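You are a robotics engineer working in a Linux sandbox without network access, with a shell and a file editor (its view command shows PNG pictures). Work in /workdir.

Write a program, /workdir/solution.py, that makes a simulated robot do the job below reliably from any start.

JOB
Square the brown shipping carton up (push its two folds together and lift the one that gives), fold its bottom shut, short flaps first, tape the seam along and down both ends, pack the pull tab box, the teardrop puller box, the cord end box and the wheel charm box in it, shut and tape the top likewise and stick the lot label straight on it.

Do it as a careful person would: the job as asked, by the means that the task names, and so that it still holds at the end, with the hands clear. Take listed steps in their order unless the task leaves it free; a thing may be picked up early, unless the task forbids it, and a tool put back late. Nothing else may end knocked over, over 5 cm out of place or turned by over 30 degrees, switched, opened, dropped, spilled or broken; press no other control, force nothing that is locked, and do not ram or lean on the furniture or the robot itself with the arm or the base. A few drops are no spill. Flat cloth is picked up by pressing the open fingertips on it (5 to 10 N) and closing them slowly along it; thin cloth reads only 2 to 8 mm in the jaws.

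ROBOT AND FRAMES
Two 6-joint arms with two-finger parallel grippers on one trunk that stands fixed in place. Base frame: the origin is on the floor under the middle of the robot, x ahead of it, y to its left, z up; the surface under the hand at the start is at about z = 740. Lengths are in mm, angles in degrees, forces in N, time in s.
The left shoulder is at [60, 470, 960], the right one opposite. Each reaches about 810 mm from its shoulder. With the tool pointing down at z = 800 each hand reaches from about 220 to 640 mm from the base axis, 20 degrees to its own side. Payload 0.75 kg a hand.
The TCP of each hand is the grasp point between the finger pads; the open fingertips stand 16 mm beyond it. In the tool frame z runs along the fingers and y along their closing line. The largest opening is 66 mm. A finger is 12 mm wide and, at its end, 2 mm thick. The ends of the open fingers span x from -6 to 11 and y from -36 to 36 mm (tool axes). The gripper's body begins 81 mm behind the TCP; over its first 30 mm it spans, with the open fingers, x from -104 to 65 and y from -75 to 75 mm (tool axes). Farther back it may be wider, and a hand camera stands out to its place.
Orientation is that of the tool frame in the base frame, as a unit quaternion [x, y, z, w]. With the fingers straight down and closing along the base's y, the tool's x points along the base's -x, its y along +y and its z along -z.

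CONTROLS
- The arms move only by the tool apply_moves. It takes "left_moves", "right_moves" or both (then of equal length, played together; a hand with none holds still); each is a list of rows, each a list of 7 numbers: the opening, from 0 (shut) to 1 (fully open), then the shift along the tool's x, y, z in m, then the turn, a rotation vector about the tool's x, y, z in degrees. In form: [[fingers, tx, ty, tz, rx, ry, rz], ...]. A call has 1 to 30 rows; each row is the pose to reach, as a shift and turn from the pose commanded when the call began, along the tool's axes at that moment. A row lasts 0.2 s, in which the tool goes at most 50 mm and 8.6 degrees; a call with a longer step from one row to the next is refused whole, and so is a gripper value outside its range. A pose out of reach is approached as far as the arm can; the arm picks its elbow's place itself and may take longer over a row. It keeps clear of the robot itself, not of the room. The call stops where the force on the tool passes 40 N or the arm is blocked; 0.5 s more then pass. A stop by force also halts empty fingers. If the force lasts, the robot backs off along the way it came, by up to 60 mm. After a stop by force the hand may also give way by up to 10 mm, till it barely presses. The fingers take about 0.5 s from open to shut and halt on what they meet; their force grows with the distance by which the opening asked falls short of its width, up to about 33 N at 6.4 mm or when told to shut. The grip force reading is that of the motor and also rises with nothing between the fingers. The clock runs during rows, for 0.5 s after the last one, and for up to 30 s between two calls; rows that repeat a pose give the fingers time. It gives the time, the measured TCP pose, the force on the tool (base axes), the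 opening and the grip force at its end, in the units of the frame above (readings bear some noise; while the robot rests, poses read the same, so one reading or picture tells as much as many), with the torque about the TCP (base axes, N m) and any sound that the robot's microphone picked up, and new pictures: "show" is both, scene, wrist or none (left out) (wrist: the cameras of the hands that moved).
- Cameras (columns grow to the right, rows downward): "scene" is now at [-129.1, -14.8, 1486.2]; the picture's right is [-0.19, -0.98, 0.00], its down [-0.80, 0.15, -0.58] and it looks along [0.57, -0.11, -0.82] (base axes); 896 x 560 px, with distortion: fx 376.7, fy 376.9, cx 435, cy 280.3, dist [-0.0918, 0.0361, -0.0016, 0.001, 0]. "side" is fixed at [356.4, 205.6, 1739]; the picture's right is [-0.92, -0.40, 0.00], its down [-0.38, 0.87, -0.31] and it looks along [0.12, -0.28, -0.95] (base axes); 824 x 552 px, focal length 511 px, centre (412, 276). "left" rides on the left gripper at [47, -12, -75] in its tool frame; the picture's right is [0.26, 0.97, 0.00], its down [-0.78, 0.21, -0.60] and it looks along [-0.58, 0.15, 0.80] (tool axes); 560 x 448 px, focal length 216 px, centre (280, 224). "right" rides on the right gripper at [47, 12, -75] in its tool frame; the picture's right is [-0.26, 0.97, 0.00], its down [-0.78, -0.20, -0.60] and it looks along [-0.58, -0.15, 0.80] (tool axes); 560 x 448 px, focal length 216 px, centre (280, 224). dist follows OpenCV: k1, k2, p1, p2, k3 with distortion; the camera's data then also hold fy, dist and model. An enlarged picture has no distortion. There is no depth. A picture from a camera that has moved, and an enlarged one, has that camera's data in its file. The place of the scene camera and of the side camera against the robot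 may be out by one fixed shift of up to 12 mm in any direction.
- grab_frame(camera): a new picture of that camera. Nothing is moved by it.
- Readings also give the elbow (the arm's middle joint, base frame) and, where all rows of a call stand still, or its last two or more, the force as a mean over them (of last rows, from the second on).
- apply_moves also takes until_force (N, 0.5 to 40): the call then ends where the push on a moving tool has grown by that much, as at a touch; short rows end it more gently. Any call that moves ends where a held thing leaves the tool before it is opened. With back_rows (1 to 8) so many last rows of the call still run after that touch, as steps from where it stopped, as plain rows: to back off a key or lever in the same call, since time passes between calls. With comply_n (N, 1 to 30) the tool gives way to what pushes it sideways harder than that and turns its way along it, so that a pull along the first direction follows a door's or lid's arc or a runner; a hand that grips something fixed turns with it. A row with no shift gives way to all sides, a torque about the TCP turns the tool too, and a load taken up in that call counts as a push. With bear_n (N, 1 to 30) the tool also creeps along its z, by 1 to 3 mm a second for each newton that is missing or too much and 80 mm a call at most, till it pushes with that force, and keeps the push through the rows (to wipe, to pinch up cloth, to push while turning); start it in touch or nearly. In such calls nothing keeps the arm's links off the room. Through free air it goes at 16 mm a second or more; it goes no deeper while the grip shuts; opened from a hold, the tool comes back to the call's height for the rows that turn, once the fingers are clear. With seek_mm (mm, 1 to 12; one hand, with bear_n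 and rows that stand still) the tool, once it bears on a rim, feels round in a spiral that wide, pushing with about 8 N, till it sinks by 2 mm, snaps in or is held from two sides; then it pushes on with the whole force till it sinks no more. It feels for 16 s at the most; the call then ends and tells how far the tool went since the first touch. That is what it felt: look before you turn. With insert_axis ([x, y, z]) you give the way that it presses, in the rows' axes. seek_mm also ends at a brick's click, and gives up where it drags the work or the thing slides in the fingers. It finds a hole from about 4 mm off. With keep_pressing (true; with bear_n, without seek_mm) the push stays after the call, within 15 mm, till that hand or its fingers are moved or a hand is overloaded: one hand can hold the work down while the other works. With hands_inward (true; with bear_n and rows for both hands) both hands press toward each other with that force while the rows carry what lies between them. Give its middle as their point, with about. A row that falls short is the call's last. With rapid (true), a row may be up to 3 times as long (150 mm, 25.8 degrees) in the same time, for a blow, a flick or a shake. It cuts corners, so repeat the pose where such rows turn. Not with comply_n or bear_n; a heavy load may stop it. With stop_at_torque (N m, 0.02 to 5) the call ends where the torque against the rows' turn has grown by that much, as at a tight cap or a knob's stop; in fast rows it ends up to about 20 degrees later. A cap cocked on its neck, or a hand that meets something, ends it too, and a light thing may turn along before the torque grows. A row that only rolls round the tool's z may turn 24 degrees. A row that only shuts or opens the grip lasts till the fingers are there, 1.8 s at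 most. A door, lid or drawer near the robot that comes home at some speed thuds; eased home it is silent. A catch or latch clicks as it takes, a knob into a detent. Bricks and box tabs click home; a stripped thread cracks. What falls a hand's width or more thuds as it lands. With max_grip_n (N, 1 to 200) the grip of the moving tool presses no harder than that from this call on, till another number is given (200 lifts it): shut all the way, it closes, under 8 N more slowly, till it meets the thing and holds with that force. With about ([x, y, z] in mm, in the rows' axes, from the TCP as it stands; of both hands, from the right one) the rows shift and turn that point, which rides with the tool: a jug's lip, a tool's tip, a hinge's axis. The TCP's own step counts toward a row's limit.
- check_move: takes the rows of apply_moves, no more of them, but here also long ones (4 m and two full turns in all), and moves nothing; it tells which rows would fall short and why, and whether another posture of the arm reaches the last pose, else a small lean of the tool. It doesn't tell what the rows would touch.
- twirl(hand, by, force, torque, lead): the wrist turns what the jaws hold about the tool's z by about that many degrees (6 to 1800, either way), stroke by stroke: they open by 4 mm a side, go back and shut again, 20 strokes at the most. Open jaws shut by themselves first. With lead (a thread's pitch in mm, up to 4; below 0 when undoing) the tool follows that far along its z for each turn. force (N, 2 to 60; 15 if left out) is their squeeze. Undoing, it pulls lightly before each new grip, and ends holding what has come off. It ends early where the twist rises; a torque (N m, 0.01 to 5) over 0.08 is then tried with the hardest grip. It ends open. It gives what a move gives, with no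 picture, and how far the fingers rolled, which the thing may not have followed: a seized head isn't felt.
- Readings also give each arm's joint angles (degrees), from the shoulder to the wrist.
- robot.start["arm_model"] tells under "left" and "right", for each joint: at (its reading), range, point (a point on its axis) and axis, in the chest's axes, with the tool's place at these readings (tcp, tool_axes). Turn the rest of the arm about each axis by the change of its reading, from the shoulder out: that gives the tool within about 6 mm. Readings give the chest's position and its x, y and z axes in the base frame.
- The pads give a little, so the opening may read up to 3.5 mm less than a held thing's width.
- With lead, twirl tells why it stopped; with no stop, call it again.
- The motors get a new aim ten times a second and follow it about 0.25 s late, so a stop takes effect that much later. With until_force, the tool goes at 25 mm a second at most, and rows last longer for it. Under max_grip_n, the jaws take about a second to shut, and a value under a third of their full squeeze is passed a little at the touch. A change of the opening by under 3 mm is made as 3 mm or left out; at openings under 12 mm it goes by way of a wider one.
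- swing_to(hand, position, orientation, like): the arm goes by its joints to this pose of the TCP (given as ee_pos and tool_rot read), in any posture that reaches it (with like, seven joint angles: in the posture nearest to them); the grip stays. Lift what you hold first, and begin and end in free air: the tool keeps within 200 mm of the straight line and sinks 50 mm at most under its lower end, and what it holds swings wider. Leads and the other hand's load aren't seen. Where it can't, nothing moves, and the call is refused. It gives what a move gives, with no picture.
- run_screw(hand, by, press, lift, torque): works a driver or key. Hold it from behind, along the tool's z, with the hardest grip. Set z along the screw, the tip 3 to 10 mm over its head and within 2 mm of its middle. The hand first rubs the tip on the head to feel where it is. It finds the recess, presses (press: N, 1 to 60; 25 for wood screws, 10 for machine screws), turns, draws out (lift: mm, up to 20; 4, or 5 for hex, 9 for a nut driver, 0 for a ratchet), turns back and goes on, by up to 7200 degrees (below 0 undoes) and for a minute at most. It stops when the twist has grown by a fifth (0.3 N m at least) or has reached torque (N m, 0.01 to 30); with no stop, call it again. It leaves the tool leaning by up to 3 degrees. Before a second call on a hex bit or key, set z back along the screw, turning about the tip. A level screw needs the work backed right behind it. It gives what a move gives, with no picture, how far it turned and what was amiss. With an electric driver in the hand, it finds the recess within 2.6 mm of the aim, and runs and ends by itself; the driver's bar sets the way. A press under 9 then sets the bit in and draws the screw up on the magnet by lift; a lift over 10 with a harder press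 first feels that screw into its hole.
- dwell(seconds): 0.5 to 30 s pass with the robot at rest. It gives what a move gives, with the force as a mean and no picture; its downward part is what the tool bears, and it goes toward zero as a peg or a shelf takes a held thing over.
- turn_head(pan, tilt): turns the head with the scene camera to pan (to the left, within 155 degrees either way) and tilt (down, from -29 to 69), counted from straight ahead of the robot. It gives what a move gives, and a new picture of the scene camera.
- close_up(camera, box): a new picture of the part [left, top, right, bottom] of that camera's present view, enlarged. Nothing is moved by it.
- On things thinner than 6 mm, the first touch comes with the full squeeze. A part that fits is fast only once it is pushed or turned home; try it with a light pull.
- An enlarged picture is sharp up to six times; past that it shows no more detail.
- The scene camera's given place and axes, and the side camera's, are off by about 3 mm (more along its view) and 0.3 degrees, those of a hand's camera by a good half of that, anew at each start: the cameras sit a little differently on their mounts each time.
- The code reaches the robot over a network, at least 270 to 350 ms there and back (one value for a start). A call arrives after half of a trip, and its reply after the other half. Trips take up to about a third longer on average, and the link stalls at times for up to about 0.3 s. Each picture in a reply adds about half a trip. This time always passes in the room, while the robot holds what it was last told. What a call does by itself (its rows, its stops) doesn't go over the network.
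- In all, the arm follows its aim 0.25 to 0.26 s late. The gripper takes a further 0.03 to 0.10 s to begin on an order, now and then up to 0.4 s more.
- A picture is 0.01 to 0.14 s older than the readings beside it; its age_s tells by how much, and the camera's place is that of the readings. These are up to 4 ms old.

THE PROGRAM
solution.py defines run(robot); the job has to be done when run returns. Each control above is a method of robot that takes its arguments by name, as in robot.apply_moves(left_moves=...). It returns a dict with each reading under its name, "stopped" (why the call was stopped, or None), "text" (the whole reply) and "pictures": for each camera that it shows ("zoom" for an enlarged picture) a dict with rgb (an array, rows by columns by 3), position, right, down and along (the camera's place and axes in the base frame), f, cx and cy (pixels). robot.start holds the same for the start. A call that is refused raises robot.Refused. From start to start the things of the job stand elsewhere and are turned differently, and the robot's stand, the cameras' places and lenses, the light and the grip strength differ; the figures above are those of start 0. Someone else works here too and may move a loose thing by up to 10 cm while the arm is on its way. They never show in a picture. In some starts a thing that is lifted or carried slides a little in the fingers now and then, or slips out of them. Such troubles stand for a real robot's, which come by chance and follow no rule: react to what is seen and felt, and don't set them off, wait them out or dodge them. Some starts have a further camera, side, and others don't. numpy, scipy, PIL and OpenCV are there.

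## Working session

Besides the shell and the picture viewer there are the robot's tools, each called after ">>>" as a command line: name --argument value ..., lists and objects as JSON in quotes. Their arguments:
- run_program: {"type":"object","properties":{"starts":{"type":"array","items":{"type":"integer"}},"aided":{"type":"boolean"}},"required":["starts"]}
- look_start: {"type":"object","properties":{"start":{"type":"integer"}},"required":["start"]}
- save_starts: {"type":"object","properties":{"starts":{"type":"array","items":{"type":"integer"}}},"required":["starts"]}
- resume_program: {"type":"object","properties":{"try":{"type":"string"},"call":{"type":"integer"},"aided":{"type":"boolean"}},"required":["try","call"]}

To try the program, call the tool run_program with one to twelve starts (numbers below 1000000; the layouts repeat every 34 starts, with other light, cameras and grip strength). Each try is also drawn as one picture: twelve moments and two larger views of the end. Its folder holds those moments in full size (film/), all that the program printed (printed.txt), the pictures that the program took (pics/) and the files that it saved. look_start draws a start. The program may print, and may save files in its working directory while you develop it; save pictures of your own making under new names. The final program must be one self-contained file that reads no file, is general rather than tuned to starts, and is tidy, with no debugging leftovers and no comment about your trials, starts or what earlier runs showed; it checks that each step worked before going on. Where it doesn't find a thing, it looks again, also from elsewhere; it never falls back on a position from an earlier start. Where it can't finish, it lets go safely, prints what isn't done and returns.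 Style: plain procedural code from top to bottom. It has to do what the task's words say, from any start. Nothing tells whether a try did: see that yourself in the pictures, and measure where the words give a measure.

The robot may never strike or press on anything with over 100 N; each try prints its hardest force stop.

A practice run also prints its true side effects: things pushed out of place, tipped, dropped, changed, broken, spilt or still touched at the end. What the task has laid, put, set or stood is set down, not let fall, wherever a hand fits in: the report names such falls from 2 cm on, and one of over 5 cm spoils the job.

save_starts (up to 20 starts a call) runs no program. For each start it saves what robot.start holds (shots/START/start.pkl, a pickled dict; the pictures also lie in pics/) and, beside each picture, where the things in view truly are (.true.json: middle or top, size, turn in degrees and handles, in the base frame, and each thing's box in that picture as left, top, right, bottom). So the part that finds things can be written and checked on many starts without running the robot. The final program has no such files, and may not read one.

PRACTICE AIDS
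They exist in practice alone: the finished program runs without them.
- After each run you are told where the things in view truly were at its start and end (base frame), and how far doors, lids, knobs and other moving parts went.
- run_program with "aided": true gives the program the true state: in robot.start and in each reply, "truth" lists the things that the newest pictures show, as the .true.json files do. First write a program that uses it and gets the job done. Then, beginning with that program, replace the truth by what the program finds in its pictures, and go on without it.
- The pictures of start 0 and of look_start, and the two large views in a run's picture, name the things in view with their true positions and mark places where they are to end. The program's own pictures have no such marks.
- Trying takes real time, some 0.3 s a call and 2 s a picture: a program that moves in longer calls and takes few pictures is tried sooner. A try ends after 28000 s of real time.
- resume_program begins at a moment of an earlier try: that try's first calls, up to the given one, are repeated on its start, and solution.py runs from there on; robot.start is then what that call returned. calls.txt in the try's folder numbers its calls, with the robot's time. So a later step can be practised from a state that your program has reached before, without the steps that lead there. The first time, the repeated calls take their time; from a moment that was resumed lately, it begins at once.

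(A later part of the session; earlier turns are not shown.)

```bash
cd /workdir && cat dev/m2.py dev/dbg.py dev/ed.py r.sh k.sh
```

```text
def job(robot):
    if 'STATES' in globals():
        resume(robot)
    else:
        MEM.update(side='side' in robot.start['pictures'], aided='truth' in robot.start)
        start_arms(robot)
        for h in HANDS:
            mount_eye(h, robot.start['pictures'][h])
            restart(h)
        rest(*HANDS)
        if not DRY:
            mount_eye('scene', bot.turn_head(pan=-7, tilt=52)['pictures']['scene'])
            calibrate()
        survey()
    if stage('park'):
        park_boxes()
    if stage('square'):
        attempt(square_carton)
    if stage('stand'):
        attempt(stand_carton_up, site['standing'])
    for end, top in (('b', BOTTOM), ('t', TOP)):
        if top == TOP:
            if stage('flip'):
                attempt(turn_over, site['packing'])
            for name, place in zip(BOXES, PACKING):
                if stage('pack' + name[0]):
                    attempt(pack_box, name, *place)
            if stage('shift'):
                attempt(shift_carton, site['taping'])
        if stage('short' + end):
            attempt(shut_flaps, site['taping'] + (top == BOTTOM) * vec(5, -11, -4))
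        if stage('gun' + end):
            attempt(tape_up, site['gun'] if top == TOP else seen['tape gun'], hands=['right'])
    if stage('home'):
        attempt(move_gun, site['gun'])
    if stage('label'):
        attempt(label_carton)
    if not DRY: snap('scene', 'end', on(0, 0, TOP), 400)
    note('ALL DONE')


def run(robot):
    try:
        job(robot)
    except Done:
        pass
    except Exception as trouble:
        import traceback
        builtins.print('TROUBLE', str(trouble)[:90], [f'{f.name}:{f.lineno}' for f in traceback.extract_tb(trouble.__traceback__)][2:6])
        print('TROUBLE', repr(trouble), [f'{f.name}:{f.lineno}' for f in traceback.extract_tb(trouble.__traceback__)])
        if DRY: raise


# ---- debugging aids
import builtins, json
from PIL import Image
np.set_printoptions(precision=1, suppress=True, linewidth=200)
T = {}
MEM = {}; WARN=[0]
def print(*a):
    if bot is not None and hasattr(bot, 'apply_moves'): builtins.print(*a, file=open('out.txt', 'a'))
    else: builtins.print(*a)
def rep(h, tag='', J=0):
    a = arm[h]
    print(f"{tag} t={latest['time']:.0f} {h[0]} aim {aim(h)} err {point(h)-aim(h)} rot {rotvec(a['facing']@a['R'].T)} F {a['force']} w {a['width']}" + (f" J {a['angles']}" if J else ''))
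def dproj(c, P):
    d = np.atleast_2d(vec(P)) - c['position']; x = d@c['right']/(d@c['along']); y = d@c['down']/(d@c['along'])
    if c.get('dist') is not None:
        k1, k2, p1, p2, k3 = c['dist']; r2 = x*x+y*y; k = 1+r2*(k1+r2*(k2+r2*k3))
        x, y = x*k+2*p1*x*y+p2*(r2+2*x*x), y*k+p1*(r2+2*y*y)+2*p2*x*y
    return np.column_stack([c['cx']+c['f']*x, c['cy']+c.get('fy', c['f'])*y])
def dsave(p, name):
    Image.fromarray(p['rgb']).save(name+'.png')
    json.dump({k: (np.asarray(v).tolist()) for k, v in p.items() if k != 'rgb'}, open(name+'.json', 'w'))
def snap(cam, name, P=None, size=300):
    c = p = bot.grab_frame(camera=cam)['pictures'][cam]
    if P is not None:
        u, v = dproj(c, P)[0]; H, W = c['rgb'].shape[:2]; hw = min(W/2, c['f']*size/2/np.linalg.norm(vec(P)-c['position'])); hh = hw*H/W
        u = np.clip(u, hw, W-hw); v = np.clip(v, hh, H-hh)
        p = bot.close_up(camera=cam, box=[int(u-hw), int(v-hh), int(u+hw), int(v+hh)])['pictures']['zoom']
    dsave(p, name); return p
def tru(*names, cams=('scene', 'side')):
    T.clear()
    for c in cams:
        if c=='side' and not MEM.get('side'): continue
        for t in bot.grab_frame(camera=c).get('truth') or []: T[t['name'].replace('brown shipping carton', 'C')] = t
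    for n, t in T.items():
        if any(k in n for k in names): print('   ', n, {k: v for k, v in t.items() if k in ('centre', 'top', 'yaw', 'tilt', 'now', 'foot_top_z')})
    return T
def angs(tag='', cams=('side',)):
    tru(cams=cams)
    print('  ', tag, ' '.join(f"{''.join(w[0] for w in n.split()[1:])}={t['now']:.0f}" for n, t in sorted(T.items()) if 'now' in t and abs(t['now']) > 1.5), '|', ' '.join(f"{n} {t.get('centre', t.get('top'))} y{t['yaw']} t{t.get('tilt')}" for n, t in T.items() if n in ('C', 'C inside')))
def flat_truth():
    t = tru()['C inside']; C = rz(t['yaw']+90); c = vec(t['top'][0], t['top'][1], 0)+C@vec(40, 0, 0)
    return C, (lambda x, y, z: c+C@vec(x, y, z))
import pickle, zlib, base64
SKIP=[None]
def resume(robot):
    global bot
    STATE=min(STATES,key=lambda s:abs(s['time']-robot.start['time'])); st=pickle.loads(zlib.decompress(base64.b64decode(STATE['blob'])))
    bot=robot; arm.update(st['arm']); eyes.update(st['eyes']); seen.update(st['seen']); site.update(st['site']); carton.update(st['carton']); gun.update(st['gun']); MEM.update(st['mem']); MEM['aided']='truth' in robot.start; SKIP[0]=STATE['name']
    if carton: carton.setdefault('bent',{})
    site.setdefault('hand',HAND_BODY)
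    take_readings(robot.start)
def mark(name):
    take_readings(bot.dwell(seconds=.5))
    blob=base64.b64encode(zlib.compress(pickle.dumps(dict(arm=arm,eyes=eyes,seen=seen,site=site,carton=carton,gun=gun,mem=MEM)))).decode()
    open('marks.txt', 'a').write(name+' '+json.dumps(dict(time=latest['time'],name=name,blob=blob))+'\n')
class Done(Exception): pass
def stage(name):
    if SKIP[0] is not None:
        if SKIP[0]!=name: return False
        SKIP[0]=None
    elif name==globals().get('UNTIL'): raise Done
    else: mark(name)
    note('--',name); return True


def others(cams=('side','scene')):
    tru(cams=cams)
    for n,t in T.items():
        if not n.startswith('C ') and not n.endswith('box') and 'label' not in n and 'leaflet' not in n: print('     ',n,{k:v for k,v in t.items() if k not in('name','box')})
def gun_true(zguess):
    """true gun pose (origin, axes) from truth"""
    g=tru()['red tape gun']; c=vec(g['centre']); d=unit(vec(g['handles'][0])-c)
    u=unit(UP-d*(UP@d)); v=np.cross(d,u); al=np.clip(cosd(g['tilt'])/u[2],-1,1)
    z=max((al*u+s*np.sqrt(1-al*al)*v for s in(1,-1)),key=lambda z:z@zguess)
    a=np.degrees(np.arctan2(-17.5,-93.7)); x=rot(-a*z)@d
    return c,np.column_stack([x,np.cross(z,x),z])
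ROLLER=vec(141.5,-50.5,0)
def gun_calib():
    a=arm['right']; c,G=gun_true(-a['facing'][:,2])
    a['contact']=a['facing'].T@(c+G@ROLLER-a['at']); Q=(G@DOWN).T@a['facing']
    print('  gun roller in hand',a['contact'],'rot',rotvec(Q),'true roller',c+G@ROLLER); return Q
def carton_true():
    """centre and axes (x along length left->right wall, y front->back wall, z bottom->top) of the erected carton"""
    tru(); X=Z=None; pts=[]
    A=lambda n,k='axis': vec(T[n][k])
    print('   T',{n[2:]:(t.get('pivot'),t.get('axis'),t.get('now')) for n,t in T.items() if n.startswith('C ') and 'pivot' in t}, T.get('C'), T.get('C inside'))
def carton_pose(show=True):
    """true centre and axes of the squared carton: X toward the left wall, Y toward the back wall, Z toward its top"""
    tru(); rows=[];
    loc={'left bottom flap':(-112,0,-42),'right bottom flap':(112,0,-42),'left top flap':(-112,0,42),'right top flap':(112,0,42),'front bottom flap':(0,-76,-46),'back bottom flap':(0,77,-46),'front top flap':(0,-76,46),'back top flap':(0,77,46)}
    A=[];B=[]
    for n,l in loc.items():
        if 'C '+n in T: A.append(l); B.append(T['C '+n]['pivot'])
    for n,l in {'C':(0,-76,0),'C back wall':(0,77,0),'C left wall':(-112,0,0),'C right wall':(112,0,0)}.items():
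        if n in T: A.append(l); B.append(T[n]['centre'])
    if len(A)<3 or np.linalg.matrix_rank(vec(A)-A[0],5)<2: return vec(*carton['centre'][:2],0),rz(carton['yaw']+90)
    A=vec(A)*[-1,1,1];B=vec(B); r,e=Rotation.align_vectors(B-B.mean(0),A-A.mean(0)); F=r.as_matrix(); c=B.mean(0)-F@A.mean(0)
    if show: builtins.print('   carton',c,'X',np.round(F[:,0],2).tolist(),'Z',np.round(F[:,2],2).tolist(),f'n{len(A)} e{e/len(A)**.5:.1f}',' '.join(f"{''.join(w[0] for w in n.split()[1:])}={t['now']:.0f}" for n, t in sorted(T.items()) if 'now' in t and abs(t['now']) > 1.5),file=open('out.txt','a'))
    return c,F
_take=take_readings
def take_readings(reply):
    for l in reply.get('text','').split('\n'):
        if l and not l.startswith(('time:','left_','right_','chest','head','left joints allow','right joints allow','picture','truth')) and 'stops so far' not in l: print('   >>',l[:260])
    return _take(reply)
_command_for=command_for
def command_for(h,p,R,push):
    r=_command_for(h,p,R,push); q=arm[h]['q']; lo,hi=arm[h]['range']
    if (q[2]<30 or (q-lo).min()<3 or (hi-q).min()<3) and latest['time']!=WARN[0]: WARN[0]=latest['time']; print('   !! limit',h,p,q)
    return r

def kframe(show=True):
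    """work frame of the standing carton: s along the seam (leftward), c across (away), z true height"""
    c,F=carton_pose(show); s=F[:,0]*np.sign(F[1,0]); s=unit([s[0],s[1],0]); K=np.column_stack([s,np.cross(s,UP),UP])
    return K,(lambda *v: vec(c[0],c[1],0)+K@vec(*v))
DRY=False; EXPECT=None
def expect(c,X,Z):
    global EXPECT
    EXPECT=vec(c),np.column_stack([unit(X),np.cross(unit(Z),unit(X)),unit(Z)])
AIDED=[True]
def check(tag):
    if DRY or not MEM['aided']: return
    MEM['side']=False; c,F=carton_pose(False); K=np.column_stack([carton['s'],carton['c'],UP]); sx=F[:,0]*np.sign(F[:,0]@carton['s'])
    d=K.T@(c-carton['centre']); fl=' '.join(f"{''.join(w[0] for w in n.split()[1:])}={t['now']:.0f}" for n, t in sorted(T.items()) if 'now' in t and abs(t['now']) > 1.5 and n.split()[1:]!=['back','wall'])
    x=''
    if arm['right']['load']>2 and 'red tape gun' in T:
        g,G=gun_true(-arm['right']['facing'][:,2]); x=f"roller {K.T@(g+G@ROLLER-vec(c[0],c[1],0))} a {np.degrees(np.arctan2(-G[2,0],-G[:,0]@K[:,0])):.0f}"
    print(f"{tag:9s} t={latest['time']:.0f} d {d} yaw {np.degrees(np.arctan2(-sx[0],sx[1]))-carton['yaw']:.1f} tilt {np.degrees(np.arccos(np.abs(F[2]).max())):.0f} {fl} | L {K.T@(point('left')-aim('left'))} R {K.T@(point('right')-aim('right'))}",x)
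MARKS=()
def see():
    c,F=carton_pose(False); sx=F[:,0]*np.sign(F[1,0]); return stand_at(c,np.degrees(np.arctan2(-sx[0],sx[1])))
def note(*a): print(f"[{latest['time']:.0f}]",*[np.round(x,1) if isinstance(x,(float,np.floating)) else np.round(vec(x),1) if isinstance(x,(list,tuple)) else x for x in a])
NV=[0]
def noteview(tag,view,mask,parts,pose,share,guess=None):
    if tag=='carton' and MEM.get('aided'): tru(); view['truth']=dict(T,guess=guess,pose=pose,parts=parts)
    NV[0]+=1; name=f'{tag}{NV[0]:02d}'; note(name,pose,'share %.2f'%share); im=view['rgb'].copy(); e=rim(view,mask,parts)
    if len(e):
        for p,g in zip(e,gaps(view,e,parts)): cv2.circle(im,tuple(map(int,p)),2,(0,255,0) if abs(g)<2.5 else (255,0,255) if g>0 else (0,0,255),-1)
    Image.fromarray(im).save(name+'.png'); keepview(name,view)
def keepview(name,view):
    import pickle; pickle.dump({**{k:view[k] for k in('camera','position','axes','f','centre')},'png':cv2.imencode('.png',view['rgb'])[1],'truth':dict(view.get('truth',{}))},open(name+'.pkl','wb'))
def flat_report(tag,goal=None):
    if DRY or not MEM['aided']: return
    tru(cams=('scene',)); t=T.get('C'); w=T['C left wall']['now'] if 'C left wall' in T else 180-T['C back wall']['now'] if 'C back wall' in T else None
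    note(tag,'true',t and (t['centre'],t['yaw']+90,t.get('tilt')).__repr__(),'wall',w,'goal',goal,'L',point('left')-aim('left'),'R',point('right')-aim('right'))
def box_report(tag,name,*poses):
    if DRY or not MEM['aided']: return
    tru(cams=('left','scene')); t=T.get(name); a=arm['left']
    if not t: return note(tag,name,'unseen')
    x=[vec(*(p[:2]-t['centre'][:2]),upper_side(p[2]-t['yaw'])) for p in poses]
    if a['holds']: x+=['in hand',a['facing'].T@(vec(t['centre'])-point('left')),'tilt',t.get('tilt'),'w',a['width']]
    note(tag,name[:5],*x)
def gun_report():
    if DRY or not MEM['aided']: return
    a=arm['right']; tru(cams=('scene','right'))
    if 'red tape gun' not in T: return
    c,G=gun_true(-a['facing'][:,2]); note('  gun true roller',a['facing'].T@(c+G@ROLLER-a['at']),'rot',rotvec(a['facing'].T@G@DOWN),'seen',in_hand(ROLLER_ON_GUN,gun['slip']))
def label_report(tag):
    if DRY or not MEM['aided']: return
    tru(cams=('scene','left')); K=np.column_stack([carton['s'],carton['c'],UP]); t=T.get('lot label')
    if t: note(tag,K.T@(vec(t['centre'])-carton['centre']),'yaw',upper_side(t['yaw']-carton['yaw']),t['tilt'],t['foot_top_z'],'w',arm['left']['width'])
import traceback
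_send=send
def send(rows,*a,**o):
    w=' '.join(f'{f.name}:{f.lineno}' for f in traceback.extract_stack() if f.filename==send.__code__.co_filename and f.name not in('run','job','both','go','move','send','attempt','<module>'))
    try: return _send(rows,*a,**o)
    finally:
        if not DRY: open('log.txt','a').write(f"{latest['time']:.0f} {w} "+' | '.join(f"{h[0]} {aim(h).round()} e{point(h)-aim(h)} r{rotvec(arm[h]['facing']@arm[h]['R'].T).round()} F{arm[h]['force'].round()} w{arm[h]['width']} q{arm[h]['angles'].round()}" for h in rows).replace('. ',' ').replace('.]',']').replace('  ',' ').replace('  ',' ').replace('[ ','[')+'\n')
# ---- end of aids
"""ed.py helper: sub(file, old, new)"""
def sub(f,old,new,n=1):
    p=f'/workdir/dev/{f}.py'; s=open(p).read()
    assert s.count(old)>=1 and (n==0 or s.count(old)==n),(f,s.count(old),old[:60])
    open(p,'w').write(s.replace(old,new))
def redef(f,name,new):
    import re
    p=f'/workdir/dev/{f}.py'; s=open(p).read()
    m=re.search(r'^def '+name+r'\(.*?(?=^\S|\Z)',s[:],re.S|re.M); a=m.start()
    m2=re.search(r'^\S',s[s.index('\n',a):],re.M); b=len(s) if not m2 else s.index('\n',a)+m2.start()
    open(p,'w').write(s[:a]+(new.strip('\n')+'\n'+('\n\n' if b<len(s) else '') if new else '')+s[b:])
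#!/bin/bash
# r.sh [UNTIL=stage] run:mark ... : build solution.py for resumes at these marks; prints the call numbers
cd /workdir
python3 - "$@" > dev/_state.py <<'P'
import sys,glob,json
S=[]
for a in sys.argv[1:]:
    if '=' in a: print('%s=%r'%tuple(a.split('='))); continue
    run,mk=a.split(':'); d=sorted(glob.glob(f'/workdir/runs/{run}*'),key=len)[0]
    L=[l for l in open(d+'/marks.txt') if l.split()[0]==mk][-1]; st=json.loads(L.split(' ',1)[1]); S.append(st)
    print(d.split('/')[-1],[l.strip() for l in open(d+'/calls.txt') if 'dwell' in l and abs(float(l.split()[1])-st['time'])<.6],file=sys.stderr)
print('STATES=%r'%S)
P
./b.sh _state vision find steps prep m2
#!/bin/bash
# k.sh run from [to]
./l.sh "$@" | sed -E 's/ (bbf|fbf|lbf|rbf)=90//g; s/ (btf|ftf|ltf|rtf)=90//g; s/ \| L \[[^]]*\]//'
```

```bash
cd /workdir && cat dev/vision.py dev/find.py
```

```text
# ---------------------------------------------------------------- pictures

eyes = {}


def mount_eye(camera, picture):
    """Notes a camera's lens and its place: on its hand, or in the base frame for the scene camera."""
    p, R = arm[camera]['read'] if camera in arm else (np.zeros(3), np.eye(3))
    eyes[camera] = dict(camera=camera, position=R.T @ (vec(picture['position']) - p), f=picture['f'],
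                        axes=R.T @ np.column_stack([picture[k] for k in ('right', 'down', 'along')]),
                        centre=vec(picture['cx'], picture['cy']), size=vec(picture['rgb'].shape[1::-1]))


def project(view, points):
    local = (vec(points) - view['position']) @ view['axes']
    return local[:, :2] / np.maximum(local[:, 2:], 20) * view['f'] + view['centre']


def sample(view, image, points):
    """What an image of this view holds where these points show."""
    columns, rows = np.clip(project(view, points).astype(int), 0, vec(image.shape[::-1]).astype(int) - 1).T
    return image[rows, columns]


def cast(view, pixels, z):
    """Where the lines of sight through these pixels meet the level z."""
    rays = np.column_stack([(pixels - view['centre']) / view['f'], np.ones(len(pixels))]) @ view['axes'].T
    return view['position'] + rays * ((z - view['position'][2]) / np.minimum(rays[:, 2], -.01))[:, None]


def look(camera, points, margin=25):
    """An enlarged picture round these points (margin in mm), with its hues and the camera's true pose."""
    view = dict(eyes[camera])
    if camera in arm:
        p, R = arm[camera]['at'], arm[camera]['facing']
        view.update(position=p + R @ view['position'], axes=R @ view['axes'])
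    pixels = project(view, points)
    margin *= view['f'] / np.linalg.norm(np.mean(points, 0) - view['position'])
    box = np.r_[np.clip(pixels.min(0) - margin, 0, view['size'] - 40), np.clip(pixels.max(0) + margin, 40, view['size'])]
    return develop(view, bot.close_up(camera=camera, box=[int(v) for v in box])['pictures']['zoom'])


def develop(view, picture):
    rgb = cv2.GaussianBlur(picture['rgb'].astype(np.float32), (0, 0), 1) + 4
    r, g, b = np.moveaxis(rgb, 2, 0)
    view.update(f=picture['f'], centre=vec(picture['cx'], picture['cy']), red=np.log(r / g), warm=np.log(g / b),
                light=rgb.mean(2), brown=r - b, white=np.log(b))
    view['rgb'] = picture['rgb']  # dbg
    return view


def hue(view, name):
    """The pixels that show card (taped or not), or one of the plain colours."""
    red, warm, light = view['red'], view['warm'], view['light']
    return {'card': (red > .04) & (red < .6) & (warm > .2) & (red < warm + .05) & (light > 35),
            'orange': (red > .2) & (warm > .62) & (red < warm - .2),
            'yellow': (red > -.08) & (red < .27) & (warm > .72),
            'green': (red < -.4) & (warm > .2),
            'red': (red > .55) & (warm < .5),
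            'pink': (red > .2) & (red > warm + .1) & (light > 22),
            'grey': (np.abs(red + .07) < .1) & (np.abs(warm - .07) < .13) & (light > 60)}[name]


def morph(mask, how, size):
    return cv2.morphologyEx(mask.astype(np.uint8), how, cv2.getStructuringElement(cv2.MORPH_ELLIPSE, (int(size) | 1,) * 2)) > 0


def block(xs, ys, zs):
    return vec([(x, y, z) for x in xs for y in ys for z in zs])


def disc(x, y, radius, zs):
    return vec([(x + radius * cosd(a), y + radius * sind(a), z) for a in range(0, 360, 15) for z in zs])


def at(pose, points):
    """Points shifted and turned by a pose (x, y, yaw)."""
    return vec(points) @ rz(pose[2]).T + [pose[0], pose[1], 0]


def placed(pose, parts):
    return [at(pose, part) for part in parts]


def cover(view, parts):
    """The pixels that these convex parts would cover."""
    mask = np.zeros(view['light'].shape, np.uint8)
    for part in parts:
        cv2.fillConvexPoly(mask, cv2.convexHull(np.clip(project(view, part), -5000, 5000).astype(np.int32)), 1)
    return mask > 0


def outlines(mask, least=150):
    """The outlines of a mask's patches, largest first."""
    tidy = morph(morph(mask, cv2.MORPH_OPEN, 3), cv2.MORPH_CLOSE, 5)
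    found = cv2.findContours(tidy.astype(np.uint8), cv2.RETR_EXTERNAL, cv2.CHAIN_APPROX_NONE)[0]
    return [c[:, 0] for c in sorted(found, key=cv2.contourArea, reverse=True) if cv2.contourArea(c) > least]


def patches(view, mask, z):
    """The mask's patches as rectangles on the level z: (x, y, yaw of the long side, length, width)."""
    found = []
    for line in outlines(mask):
        centre, sides, yaw = cv2.minAreaRect(cast(view, line + .5, z)[:, :2].astype(np.float32))
        found.append(vec(*centre, yaw + 90 * (sides[0] < sides[1]), max(sides), min(sides)))
    return found


def rim(view, mask, parts):
    """Edge pixels of the mask's patches that lie mostly on these parts, without those next to the dark robot."""
    expected = cover(view, parts)
    found = [np.zeros((0, 2), int)]
    if (mask & expected).sum() > 200:
        hidden = morph(~mask & (view['light'] < .62 * np.median(view['light'][mask & expected])), cv2.MORPH_OPEN, 13)
        hidden = morph(hidden, cv2.MORPH_DILATE, 11)
        hidden[:3], hidden[-3:], hidden[:, :3], hidden[:, -3:] = True, True, True, True
        for line in outlines(mask):
            patch = cv2.fillPoly(np.zeros(mask.shape, np.uint8), [line], 1) > 0
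            if (patch & expected).sum() > .35 * min(patch.sum(), expected.sum()):
                found.append(line[~hidden[line[:, 1], line[:, 0]]])
    return np.vstack(found)[::4] + .5


def gaps(view, edge, parts):
    """How far (about in mm) each edge pixel lies outside the silhouette of these convex parts."""
    each = []
    for part in parts:
        pixels = project(view, part)
        hull = pixels[cv2.convexHull(pixels.astype(np.float32), returnPoints=False)[:, 0]]
        normal = (np.roll(hull, -1, 0) - hull)[:, ::-1] * [1, -1]
        normal /= np.linalg.norm(normal, axis=1, keepdims=True) + 1e-9
        each.append((edge @ normal.T - (hull * normal).sum(1)).max(1))
    return (np.min(each, 0) + .5) * np.linalg.norm(parts[0][0] - view['position']) / view['f']


def fit(misses, guess, spread, scales=(20, 12, 12, 8, 6, 4, 3, 2, 2, 1.5, 1, 1, 1, 1)):
    """Least squares that heeds outliers less and less, and stays within about spread of the guess."""
    x, spread = vec(guess), vec(spread)
    for scale in scales:
        r = misses(x)
        J = np.column_stack([(misses(x + d) - r) * 1000 for d in np.eye(len(x)) / 1000])
        weight = .12 / (scale ** 2 + r ** 2)
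        x = x - np.linalg.solve(J.T @ (J * weight[:, None]) + np.diag(spread ** -2), J.T @ (weight * r) + (x - guess) / spread ** 2)
    return x


def overhead(view, image, pose, z, radius, scale):
    """The image as seen from above on the level z: a square round the pose, with its columns along the pose's x."""
    lens = vec([view['f'], 0, view['centre'][0] - .5], [0, view['f'], view['centre'][1] - .5], [0, 0, 1])
    plane = np.column_stack([scale * rz(pose[2])[:, :2], at(pose, [-radius, -radius, z]) - view['position']])
    return cv2.warpPerspective(image.astype(np.float32), lens @ view['axes'].T @ plane, (int(2 * radius / scale) + 1,) * 2,
                               flags=cv2.INTER_LINEAR | cv2.WARP_INVERSE_MAP, borderMode=cv2.BORDER_REPLICATE)


def bright_rectangle(view, image, size, z, near, reach, scale, yaws):
    """The pose within reach at which a level rectangle is brighter than its surroundings on all four sides, and how clearly."""
    soft = cv2.GaussianBlur(image.astype(np.float32), (0, 0), max(scale, 1) * view['f'] / np.linalg.norm(vec(*near[:2], z) - view['position']))
    a, b = np.round(vec(size) / 2 / scale).astype(int)
    rim_width = max(a, b) + 2
    radius = reach + rim_width * scale
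    best = None, -1
    for yaw in yaws:
        dy, dx = np.gradient(overhead(view, soft, (*near[:2], yaw), z, radius, scale), scale)
        steep = np.hypot(dx, dy) + .02 / scale
        ends, sides = cv2.blur(dx / steep, (1, 2 * b - 3)), cv2.blur(dy / steep, (2 * a - 3, 1))
        edges = vec([np.roll(ends, a, 1), -np.roll(ends, -a, 1), np.roll(sides, b, 0), -np.roll(sides, -b, 0)])
        score = (edges.min(0) + edges.mean(0) / 2)[rim_width:-rim_width, rim_width:-rim_width] / 1.5
        j, i = np.unravel_index(score.argmax(), score.shape)
        if score[j, i] > best[1]:
            best = vec(*at((*near[:2], yaw), [i * scale - reach, j * scale - reach, 0])[:2], yaw), score[j, i]
    return best


# ---------------------------------------------------------------- finding things

BOXES = {'pull tab box': 'yellow', 'teardrop puller box': 'green', 'cord end box': None, 'wheel charm box': 'red'}
BOX_HEIGHT, LABEL_LEVEL = 34, 815
RESTS = {'left': vec(240, 520, 1040), 'right': vec(240, -520, 1040)}

# The flat carton: x across its folds, y to the left; its upper layer bulges a little.
FLAT_CARTON = [np.column_stack([part[:, :2], np.interp(part[:, 1], [-260, -40, 110], [751.2, 752, 744.2])]) for part in (
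    block((-45.5, 45.5), (-260.7, -40, 110.5), [0]), block((-117.2, 117.2), (-257.3, -40, 106), [0]),
    block((-120.7, 120.7), (-257.3, -43), [0]))] + [block((-120.7, 120.7), (-107, 106), [743.6])]

# The red parts of the tape gun, x from its handle to its roller.
GUN_HUB, GUN_HANDLE = disc(37.5, 9, 36.5, [793]), block((-150, -22), (-28.3, -8.6), (754, 781))

seen = {}
site = {}


def square(near, reach):
    return block((near[0] - reach, near[0] + reach), (near[1] - reach, near[1] + reach), (TABLE, TABLE + 60))


def upper_side(yaw):
    return (yaw + 90) % 180 - 90


def card(view, parts):
    """The pixels of bare card, without the table's tint beside it."""
    mask = hue(view, 'card') & (view['warm'] < .62)
    inside = mask & cover(view, parts)
    return mask & (view['brown'] > .55 * np.median(view['brown'][inside])) if inside.any() else mask


def outline_pose(view, mask, parts_at, guess, spread):
    """The pose that puts the silhouette of parts_at(pose) on the mask's edge, and the share of the edge that agrees."""
    edge = rim(view, mask, parts_at(guess))
    if len(edge) < 30:
        return guess, 0
    pose = fit(lambda x: gaps(view, edge, parts_at(x)), guess, spread)
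    return pose, np.mean(np.abs(gaps(view, edge, parts_at(pose))) < 2.5)


def shifted(pose, x, y):
    return vec(*at(pose, [x, y, 0])[:2], pose[2])


def spot_flat_carton(view, near, reach):
    solid = morph(morph(hue(view, 'card') & (view['warm'] < .62), cv2.MORPH_CLOSE, 5), cv2.MORPH_OPEN, view['f'] / 25)
    guesses = [shifted((x, y, upper_side(yaw + 90)), 0, 75) for x, y, yaw, length, width in patches(view, solid, TABLE + 8)
               if 320 < length < 470 and 200 < width < 330]
    for guess in guesses + [near] * (len(near) == 3):
        mask = card(view, placed(guess, FLAT_CARTON))
        pose, share = outline_pose(view, mask, lambda x: placed(x, FLAT_CARTON), guess, [50, 50, 20])
        if share > .5:
            return pose


def spot_gun(view, near, reach):
    red = hue(view, 'red')
    found = patches(view, red, TABLE + 45)
    guesses = [shifted((*hub[:2], np.degrees(np.arctan2(*(hub - handle)[1::-1])) - 12), -38, -9)
               for hub in found if 55 < hub[4] <= hub[3] < 100
               for handle in found if 90 < handle[3] < 190 and handle[4] < 65 and 100 < np.linalg.norm(handle[:2] - hub[:2]) < 165]
    for guess in guesses + [near] * (len(near) == 3):
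        pose, share = outline_pose(view, red, lambda x: placed(x, [GUN_HUB, GUN_HANDLE]), guess, [30, 30, 15])
        if share > .5:
            return pose


def spot_rectangle(view, size, z, near, reach, yaws):
    pose, clear = bright_rectangle(view, view['white'], size, z, near, reach, 2, yaws)
    if clear > .4:
        pose, clear = bright_rectangle(view, view['white'], size, z, pose, 5, .5, pose[2] + np.arange(-4, 4.1, .5))
        return pose if clear > .4 else None


def spot_label(view, near, reach):
    return spot_rectangle(view, (114, 76), LABEL_LEVEL, near, reach, range(-60, 61, 4))


def spot_box(view, near, reach, colour):
    """A coloured box is told by its colour and placed by its label; the white one by its top or its label."""
    if colour:
        tries = [((77, 39), patch, 24) for patch in patches(view, hue(view, colour), TABLE + 22)
                 if 70 < patch[3] < 140 and 40 < patch[4] < 110]
    else:
        tries = [((90, 52), near, reach), ((77, 39), near, reach)]
        coloured = [cv2.convexHull(line) for other in filter(None, BOXES.values()) for line in outlines(hue(view, other))]
        cv2.fillPoly(view['white'], [hull for hull in coloured if len(view['white']) ** 2 / 4 > cv2.contourArea(hull)], 3.5)
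        stroke = 4 * view['f'] / np.linalg.norm(vec(*near[:2], TABLE) - view['position'])
        view['white'] = cv2.morphologyEx(view['white'], cv2.MORPH_CLOSE, np.ones((int(stroke) | 1,) * 2))
    for size, place, reach in tries:
        pose = spot_rectangle(view, size, TABLE + BOX_HEIGHT, place, reach, range(0, 180, 4))
        if pose is not None:
            return pose


# For each thing: how to spot it, its radius, and the middle and reach of the part of the table where it belongs.
THINGS = {'flat carton': (spot_flat_carton, 290, (450, -150), 200), 'tape gun': (spot_gun, 190, (480, -500), 200),
          'label': (spot_label, 80, (600, 120), 240),
          **{name: (partial(spot_box, colour=colour), 65, (420, 200), 300) for name, colour in BOXES.items()}}


def rest(*hands):
    hands = [h for h in hands if np.linalg.norm(aim(h) - RESTS[h]) > 30]
    if hands:
        move(**{h: [to(vec(*aim(h)[:2], max(aim(h)[2], 1000)))] for h in hands})
        move(**{h: via(h, RESTS[h], DOWN) for h in hands})


def gaze(h, p, target, roll=0):
    """Way points that take a hand to p with its camera on the target."""
    return via(h, p, axes(target - p, np.cross(UP, p - arm[h]['shoulder'])) @ rz(roll) @ ry(22)) + [to()]


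def glance(name, camera, near):
    """The pose of a thing in a close view of the place near, or None."""
    spot, radius = THINGS[name][:2]
    return None if near is None else spot(look(camera, square(near, radius), 10), near, 16)


def find(name, hand=None):
    """The pose (x, y, yaw) of a thing on the table: where it was, elsewhere, with the arms out of the way, or from a hand."""
    spot, radius, home, reach = THINGS[name]
    free = [h for h in HANDS if not arm[h]['holds'] and not arm[h]['push'].any()]

    def still(camera):
        pose = glance(name, camera, seen.get(name))
        return pose if pose is not None and moved(seen[name], pose) < 15 else None

    def anywhere(camera):
        return glance(name, camera, spot(look(camera, square(home, reach + radius / 2), 0), home, reach))

    def sightings():
        yield from map(still, [hand, 'scene'] if hand else ['scene'])
        note('search', name)
        rest(*free)
        yield still('scene')
        yield anywhere('scene')
        for h in sorted(free, key=lambda h: abs(RESTS[h][1] - home[1])):
            go(h, gaze(h, (RESTS[h] + vec(*home, 1060)) / 2, vec(*home, TABLE)))
            pose = anywhere(h)
            rest(h)
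            yield pose

    for pose in sightings():
        if pose is not None:
            seen[name] = pose
            return pose
    raise Trouble(f'the {name} was not found')


def moved(was, now):
    """About how far, in mm, a thing has moved between two poses."""
    return np.hypot(np.linalg.norm(now[:2] - was[:2]), upper_side(now[2] - was[2]))


def hover(name, h, place_over, g=1):
    """Takes a hand to place_over(pose of a thing), until the thing is seen to stay there. Gives its pose."""
    pose, stayed = find(name), False
    for _ in range(4):
        p, R = place_over(pose)
        level = max(aim(h)[2], p[2] + 40)
        go(h, to(vec(*aim(h)[:2], level)))
        go(h, via(h, vec(*p[:2], min(level, max(p[2] + 40, 950))), R, g) + [to(p), to()])
        if not stayed:
            was, pose = pose, find(name, h)
            stayed = moved(was, pose) < 12
        if stayed and np.linalg.norm(aim(h) - p) < 1:
            return pose
    raise Trouble(f'the {name} does not stay in its place')


def see_carton(parts_at, spread, *guesses):
    """The opened carton's pose and shape from its silhouette: near one of the guesses, or else all round the best."""
    view = look('scene', np.vstack([part for guess in guesses for part in parts_at(guess)]), 120)
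    mask = hue(view, 'card')
    edge = rim(view, mask, [part for guess in guesses for part in parts_at(guess)])

    def fitted(start):
        near = edge[np.abs(gaps(view, edge, parts_at(start))) < 30]
        shape = fit(lambda x: gaps(view, near, parts_at(x)), start, spread, (12, 8, 6, 4, 3, 2, 2, 1.5, 1.5, 1.5))
        whole = len(outlines(cover(view, parts_at(start)))[0]) / 4
        return np.sum(np.abs(gaps(view, edge, parts_at(shape))) < 2.5) / whole, shape, start

    support, shape, guess = max(map(fitted, guesses), key=lambda found: found[0])
    if support < .5:
        others = [fitted(guess + np.r_[shift, 0]) for shift in block(*[range(-80, 81, 40)] * 2, (-18, 0, 18))]
        support, shape, _ = max([(support + .1, shape, guess)] + others, key=lambda found: found[0])
    noteview('carton', view, mask, parts_at(shape), shape, support, guess)
    require(support > .4, 'the carton does not look as it should')
    return shape


def table_edges():
    """The x of the table's front edge and the y of its left edge."""
    view = look('scene', block((170, 750), (-400, 620), [TABLE]), 0)
    top = overhead(view, np.log(view['light']), (450, 150, 0), TABLE, 450, 3)
    ahead = np.percentile(top[:210, :140], 85, axis=0)
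    front = 3 * np.flatnonzero((ahead < np.median(ahead[-30:]) - .4) | (np.arange(140) < 73))[-1] + 3
    bare = overhead(view, (view['warm'] < .3) & (view['light'] > 55), (450, 150, 0), TABLE, 450, 3)
    return front, 310 + 3 * np.r_[bare[204:274, front // 3 + 20:front // 3 + 110].mean(1) < .4, True].argmax()


# ---------------------------------------------------------------- calibration

# Places and rolls from which each hand's camera views the flat carton.
VIEWS = {'left': [(280, 70, 990, 20), (380, 30, 940, 30), (440, 30, 940, 50), (460, 80, 930, -40), (340, 170, 910, -50),
                  (410, 100, 990, -130), (450, 30, 1020, -160)],
         'right': [(280, -480, 950, -40), (440, -340, 1010, -110), (330, -300, 990, -110), (370, -260, 970, -30),
                   (400, -340, 920, 60), (410, -280, 930, 90), (380, -360, 980, 140)]}

# Unknowns: the carton's pose; each camera's shift and turn on its mount; each arm's joint offsets and shift.
UNKNOWNS = {'scene': slice(3, 9), 'left': slice(9, 24), 'right': slice(24, 39)}
SPREADS = np.r_[[50] * 3, [7] * 3, [.3] * 3, ([1.7] * 3 + [.17] * 3 + [3] * 6 + [6] * 3) * 2]


def sighting(camera, pose):
    """The flat carton's edge in a new picture, and the arm's readings with it."""
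    parts = placed(pose, FLAT_CARTON)
    view = look(camera, at(pose, block((-122, 122), (-260, 110), [TABLE + 6])), 50)
    shot = dict(camera=camera, f=view['f'], centre=view['centre'], edge=rim(view, card(view, parts), parts))
    if camera in arm:
        shot.update(read=arm[camera]['read'], q=vec(latest[camera + '_joint angles'])[JOINTS])
    return shot


def sighting_gaps(shots, x):
    parts, each = placed(x[:3], FLAT_CARTON), []
    for shot in shots:
        camera, error = shot['camera'], x[UNKNOWNS[shot['camera']]]
        p, R = np.zeros(3), np.eye(3)
        if camera in arm:
            (p0, R0, _, _), (p1, R1, _, _) = forward(camera, shot['q']), forward(camera, shot['q'] + error[6:12])
            p, R = shot['read'][0] + p1 - p0 + error[12:], R1 @ R0.T @ shot['read'][1]
        view = dict(shot, position=p + R @ (eyes[camera]['position'] + error[:3]), axes=R @ rot(error[3:6]) @ eyes[camera]['axes'])
        each.append(gaps(view, shot['edge'], parts))
    return each


def calibrate():
    """Brings both arms and all cameras into one frame by viewing the flat carton from many sides."""
    for _ in range(3):
        pose = find('flat carton')
        shots = [sighting('scene', pose)]
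        for places in zip(*VIEWS.values()):
            move(*[gaze(h, vec(place[:3]), at(pose, [0, -75, TABLE]), place[3]) for h, place in zip(HANDS, places)])
            shots += [sighting(h, pose) for h in HANDS]
        rest(*HANDS)
        if moved(pose, find('flat carton')) > 2:
            continue
        shots = [shot for shot in shots if len(shot['edge']) > 30]
        x = fit(lambda x: np.concatenate(sighting_gaps(shots, x)), np.r_[pose, np.zeros(36)], SPREADS,
                (20, 12, 12, 8, 6, 4, 3, 2, 2, 1.5) + (1,) * 10)
        good = [shot['camera'] for shot, gap in zip(shots, sighting_gaps(shots, x)) if np.median(np.abs(gap)) < 1.5]
        note('calibrated', x, [np.median(np.abs(gap)) for gap in sighting_gaps(shots, x)])
        if 'scene' in good and all(good.count(h) >= 5 for h in HANDS):
            break
    else:
        raise Trouble('the arms and cameras could not be calibrated')
    for camera, eye in eyes.items():
        error = x[UNKNOWNS[camera]]
        eye.update(position=eye['position'] + error[:3], axes=rot(error[3:6]) @ eye['axes'])
        if camera in arm:
            arm[camera].update(offset=error[6:12], shift=error[12:])
    take_readings(dict(latest))
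    for h in HANDS:
        restart(h)
    seen['flat carton'] = x[:3]
```

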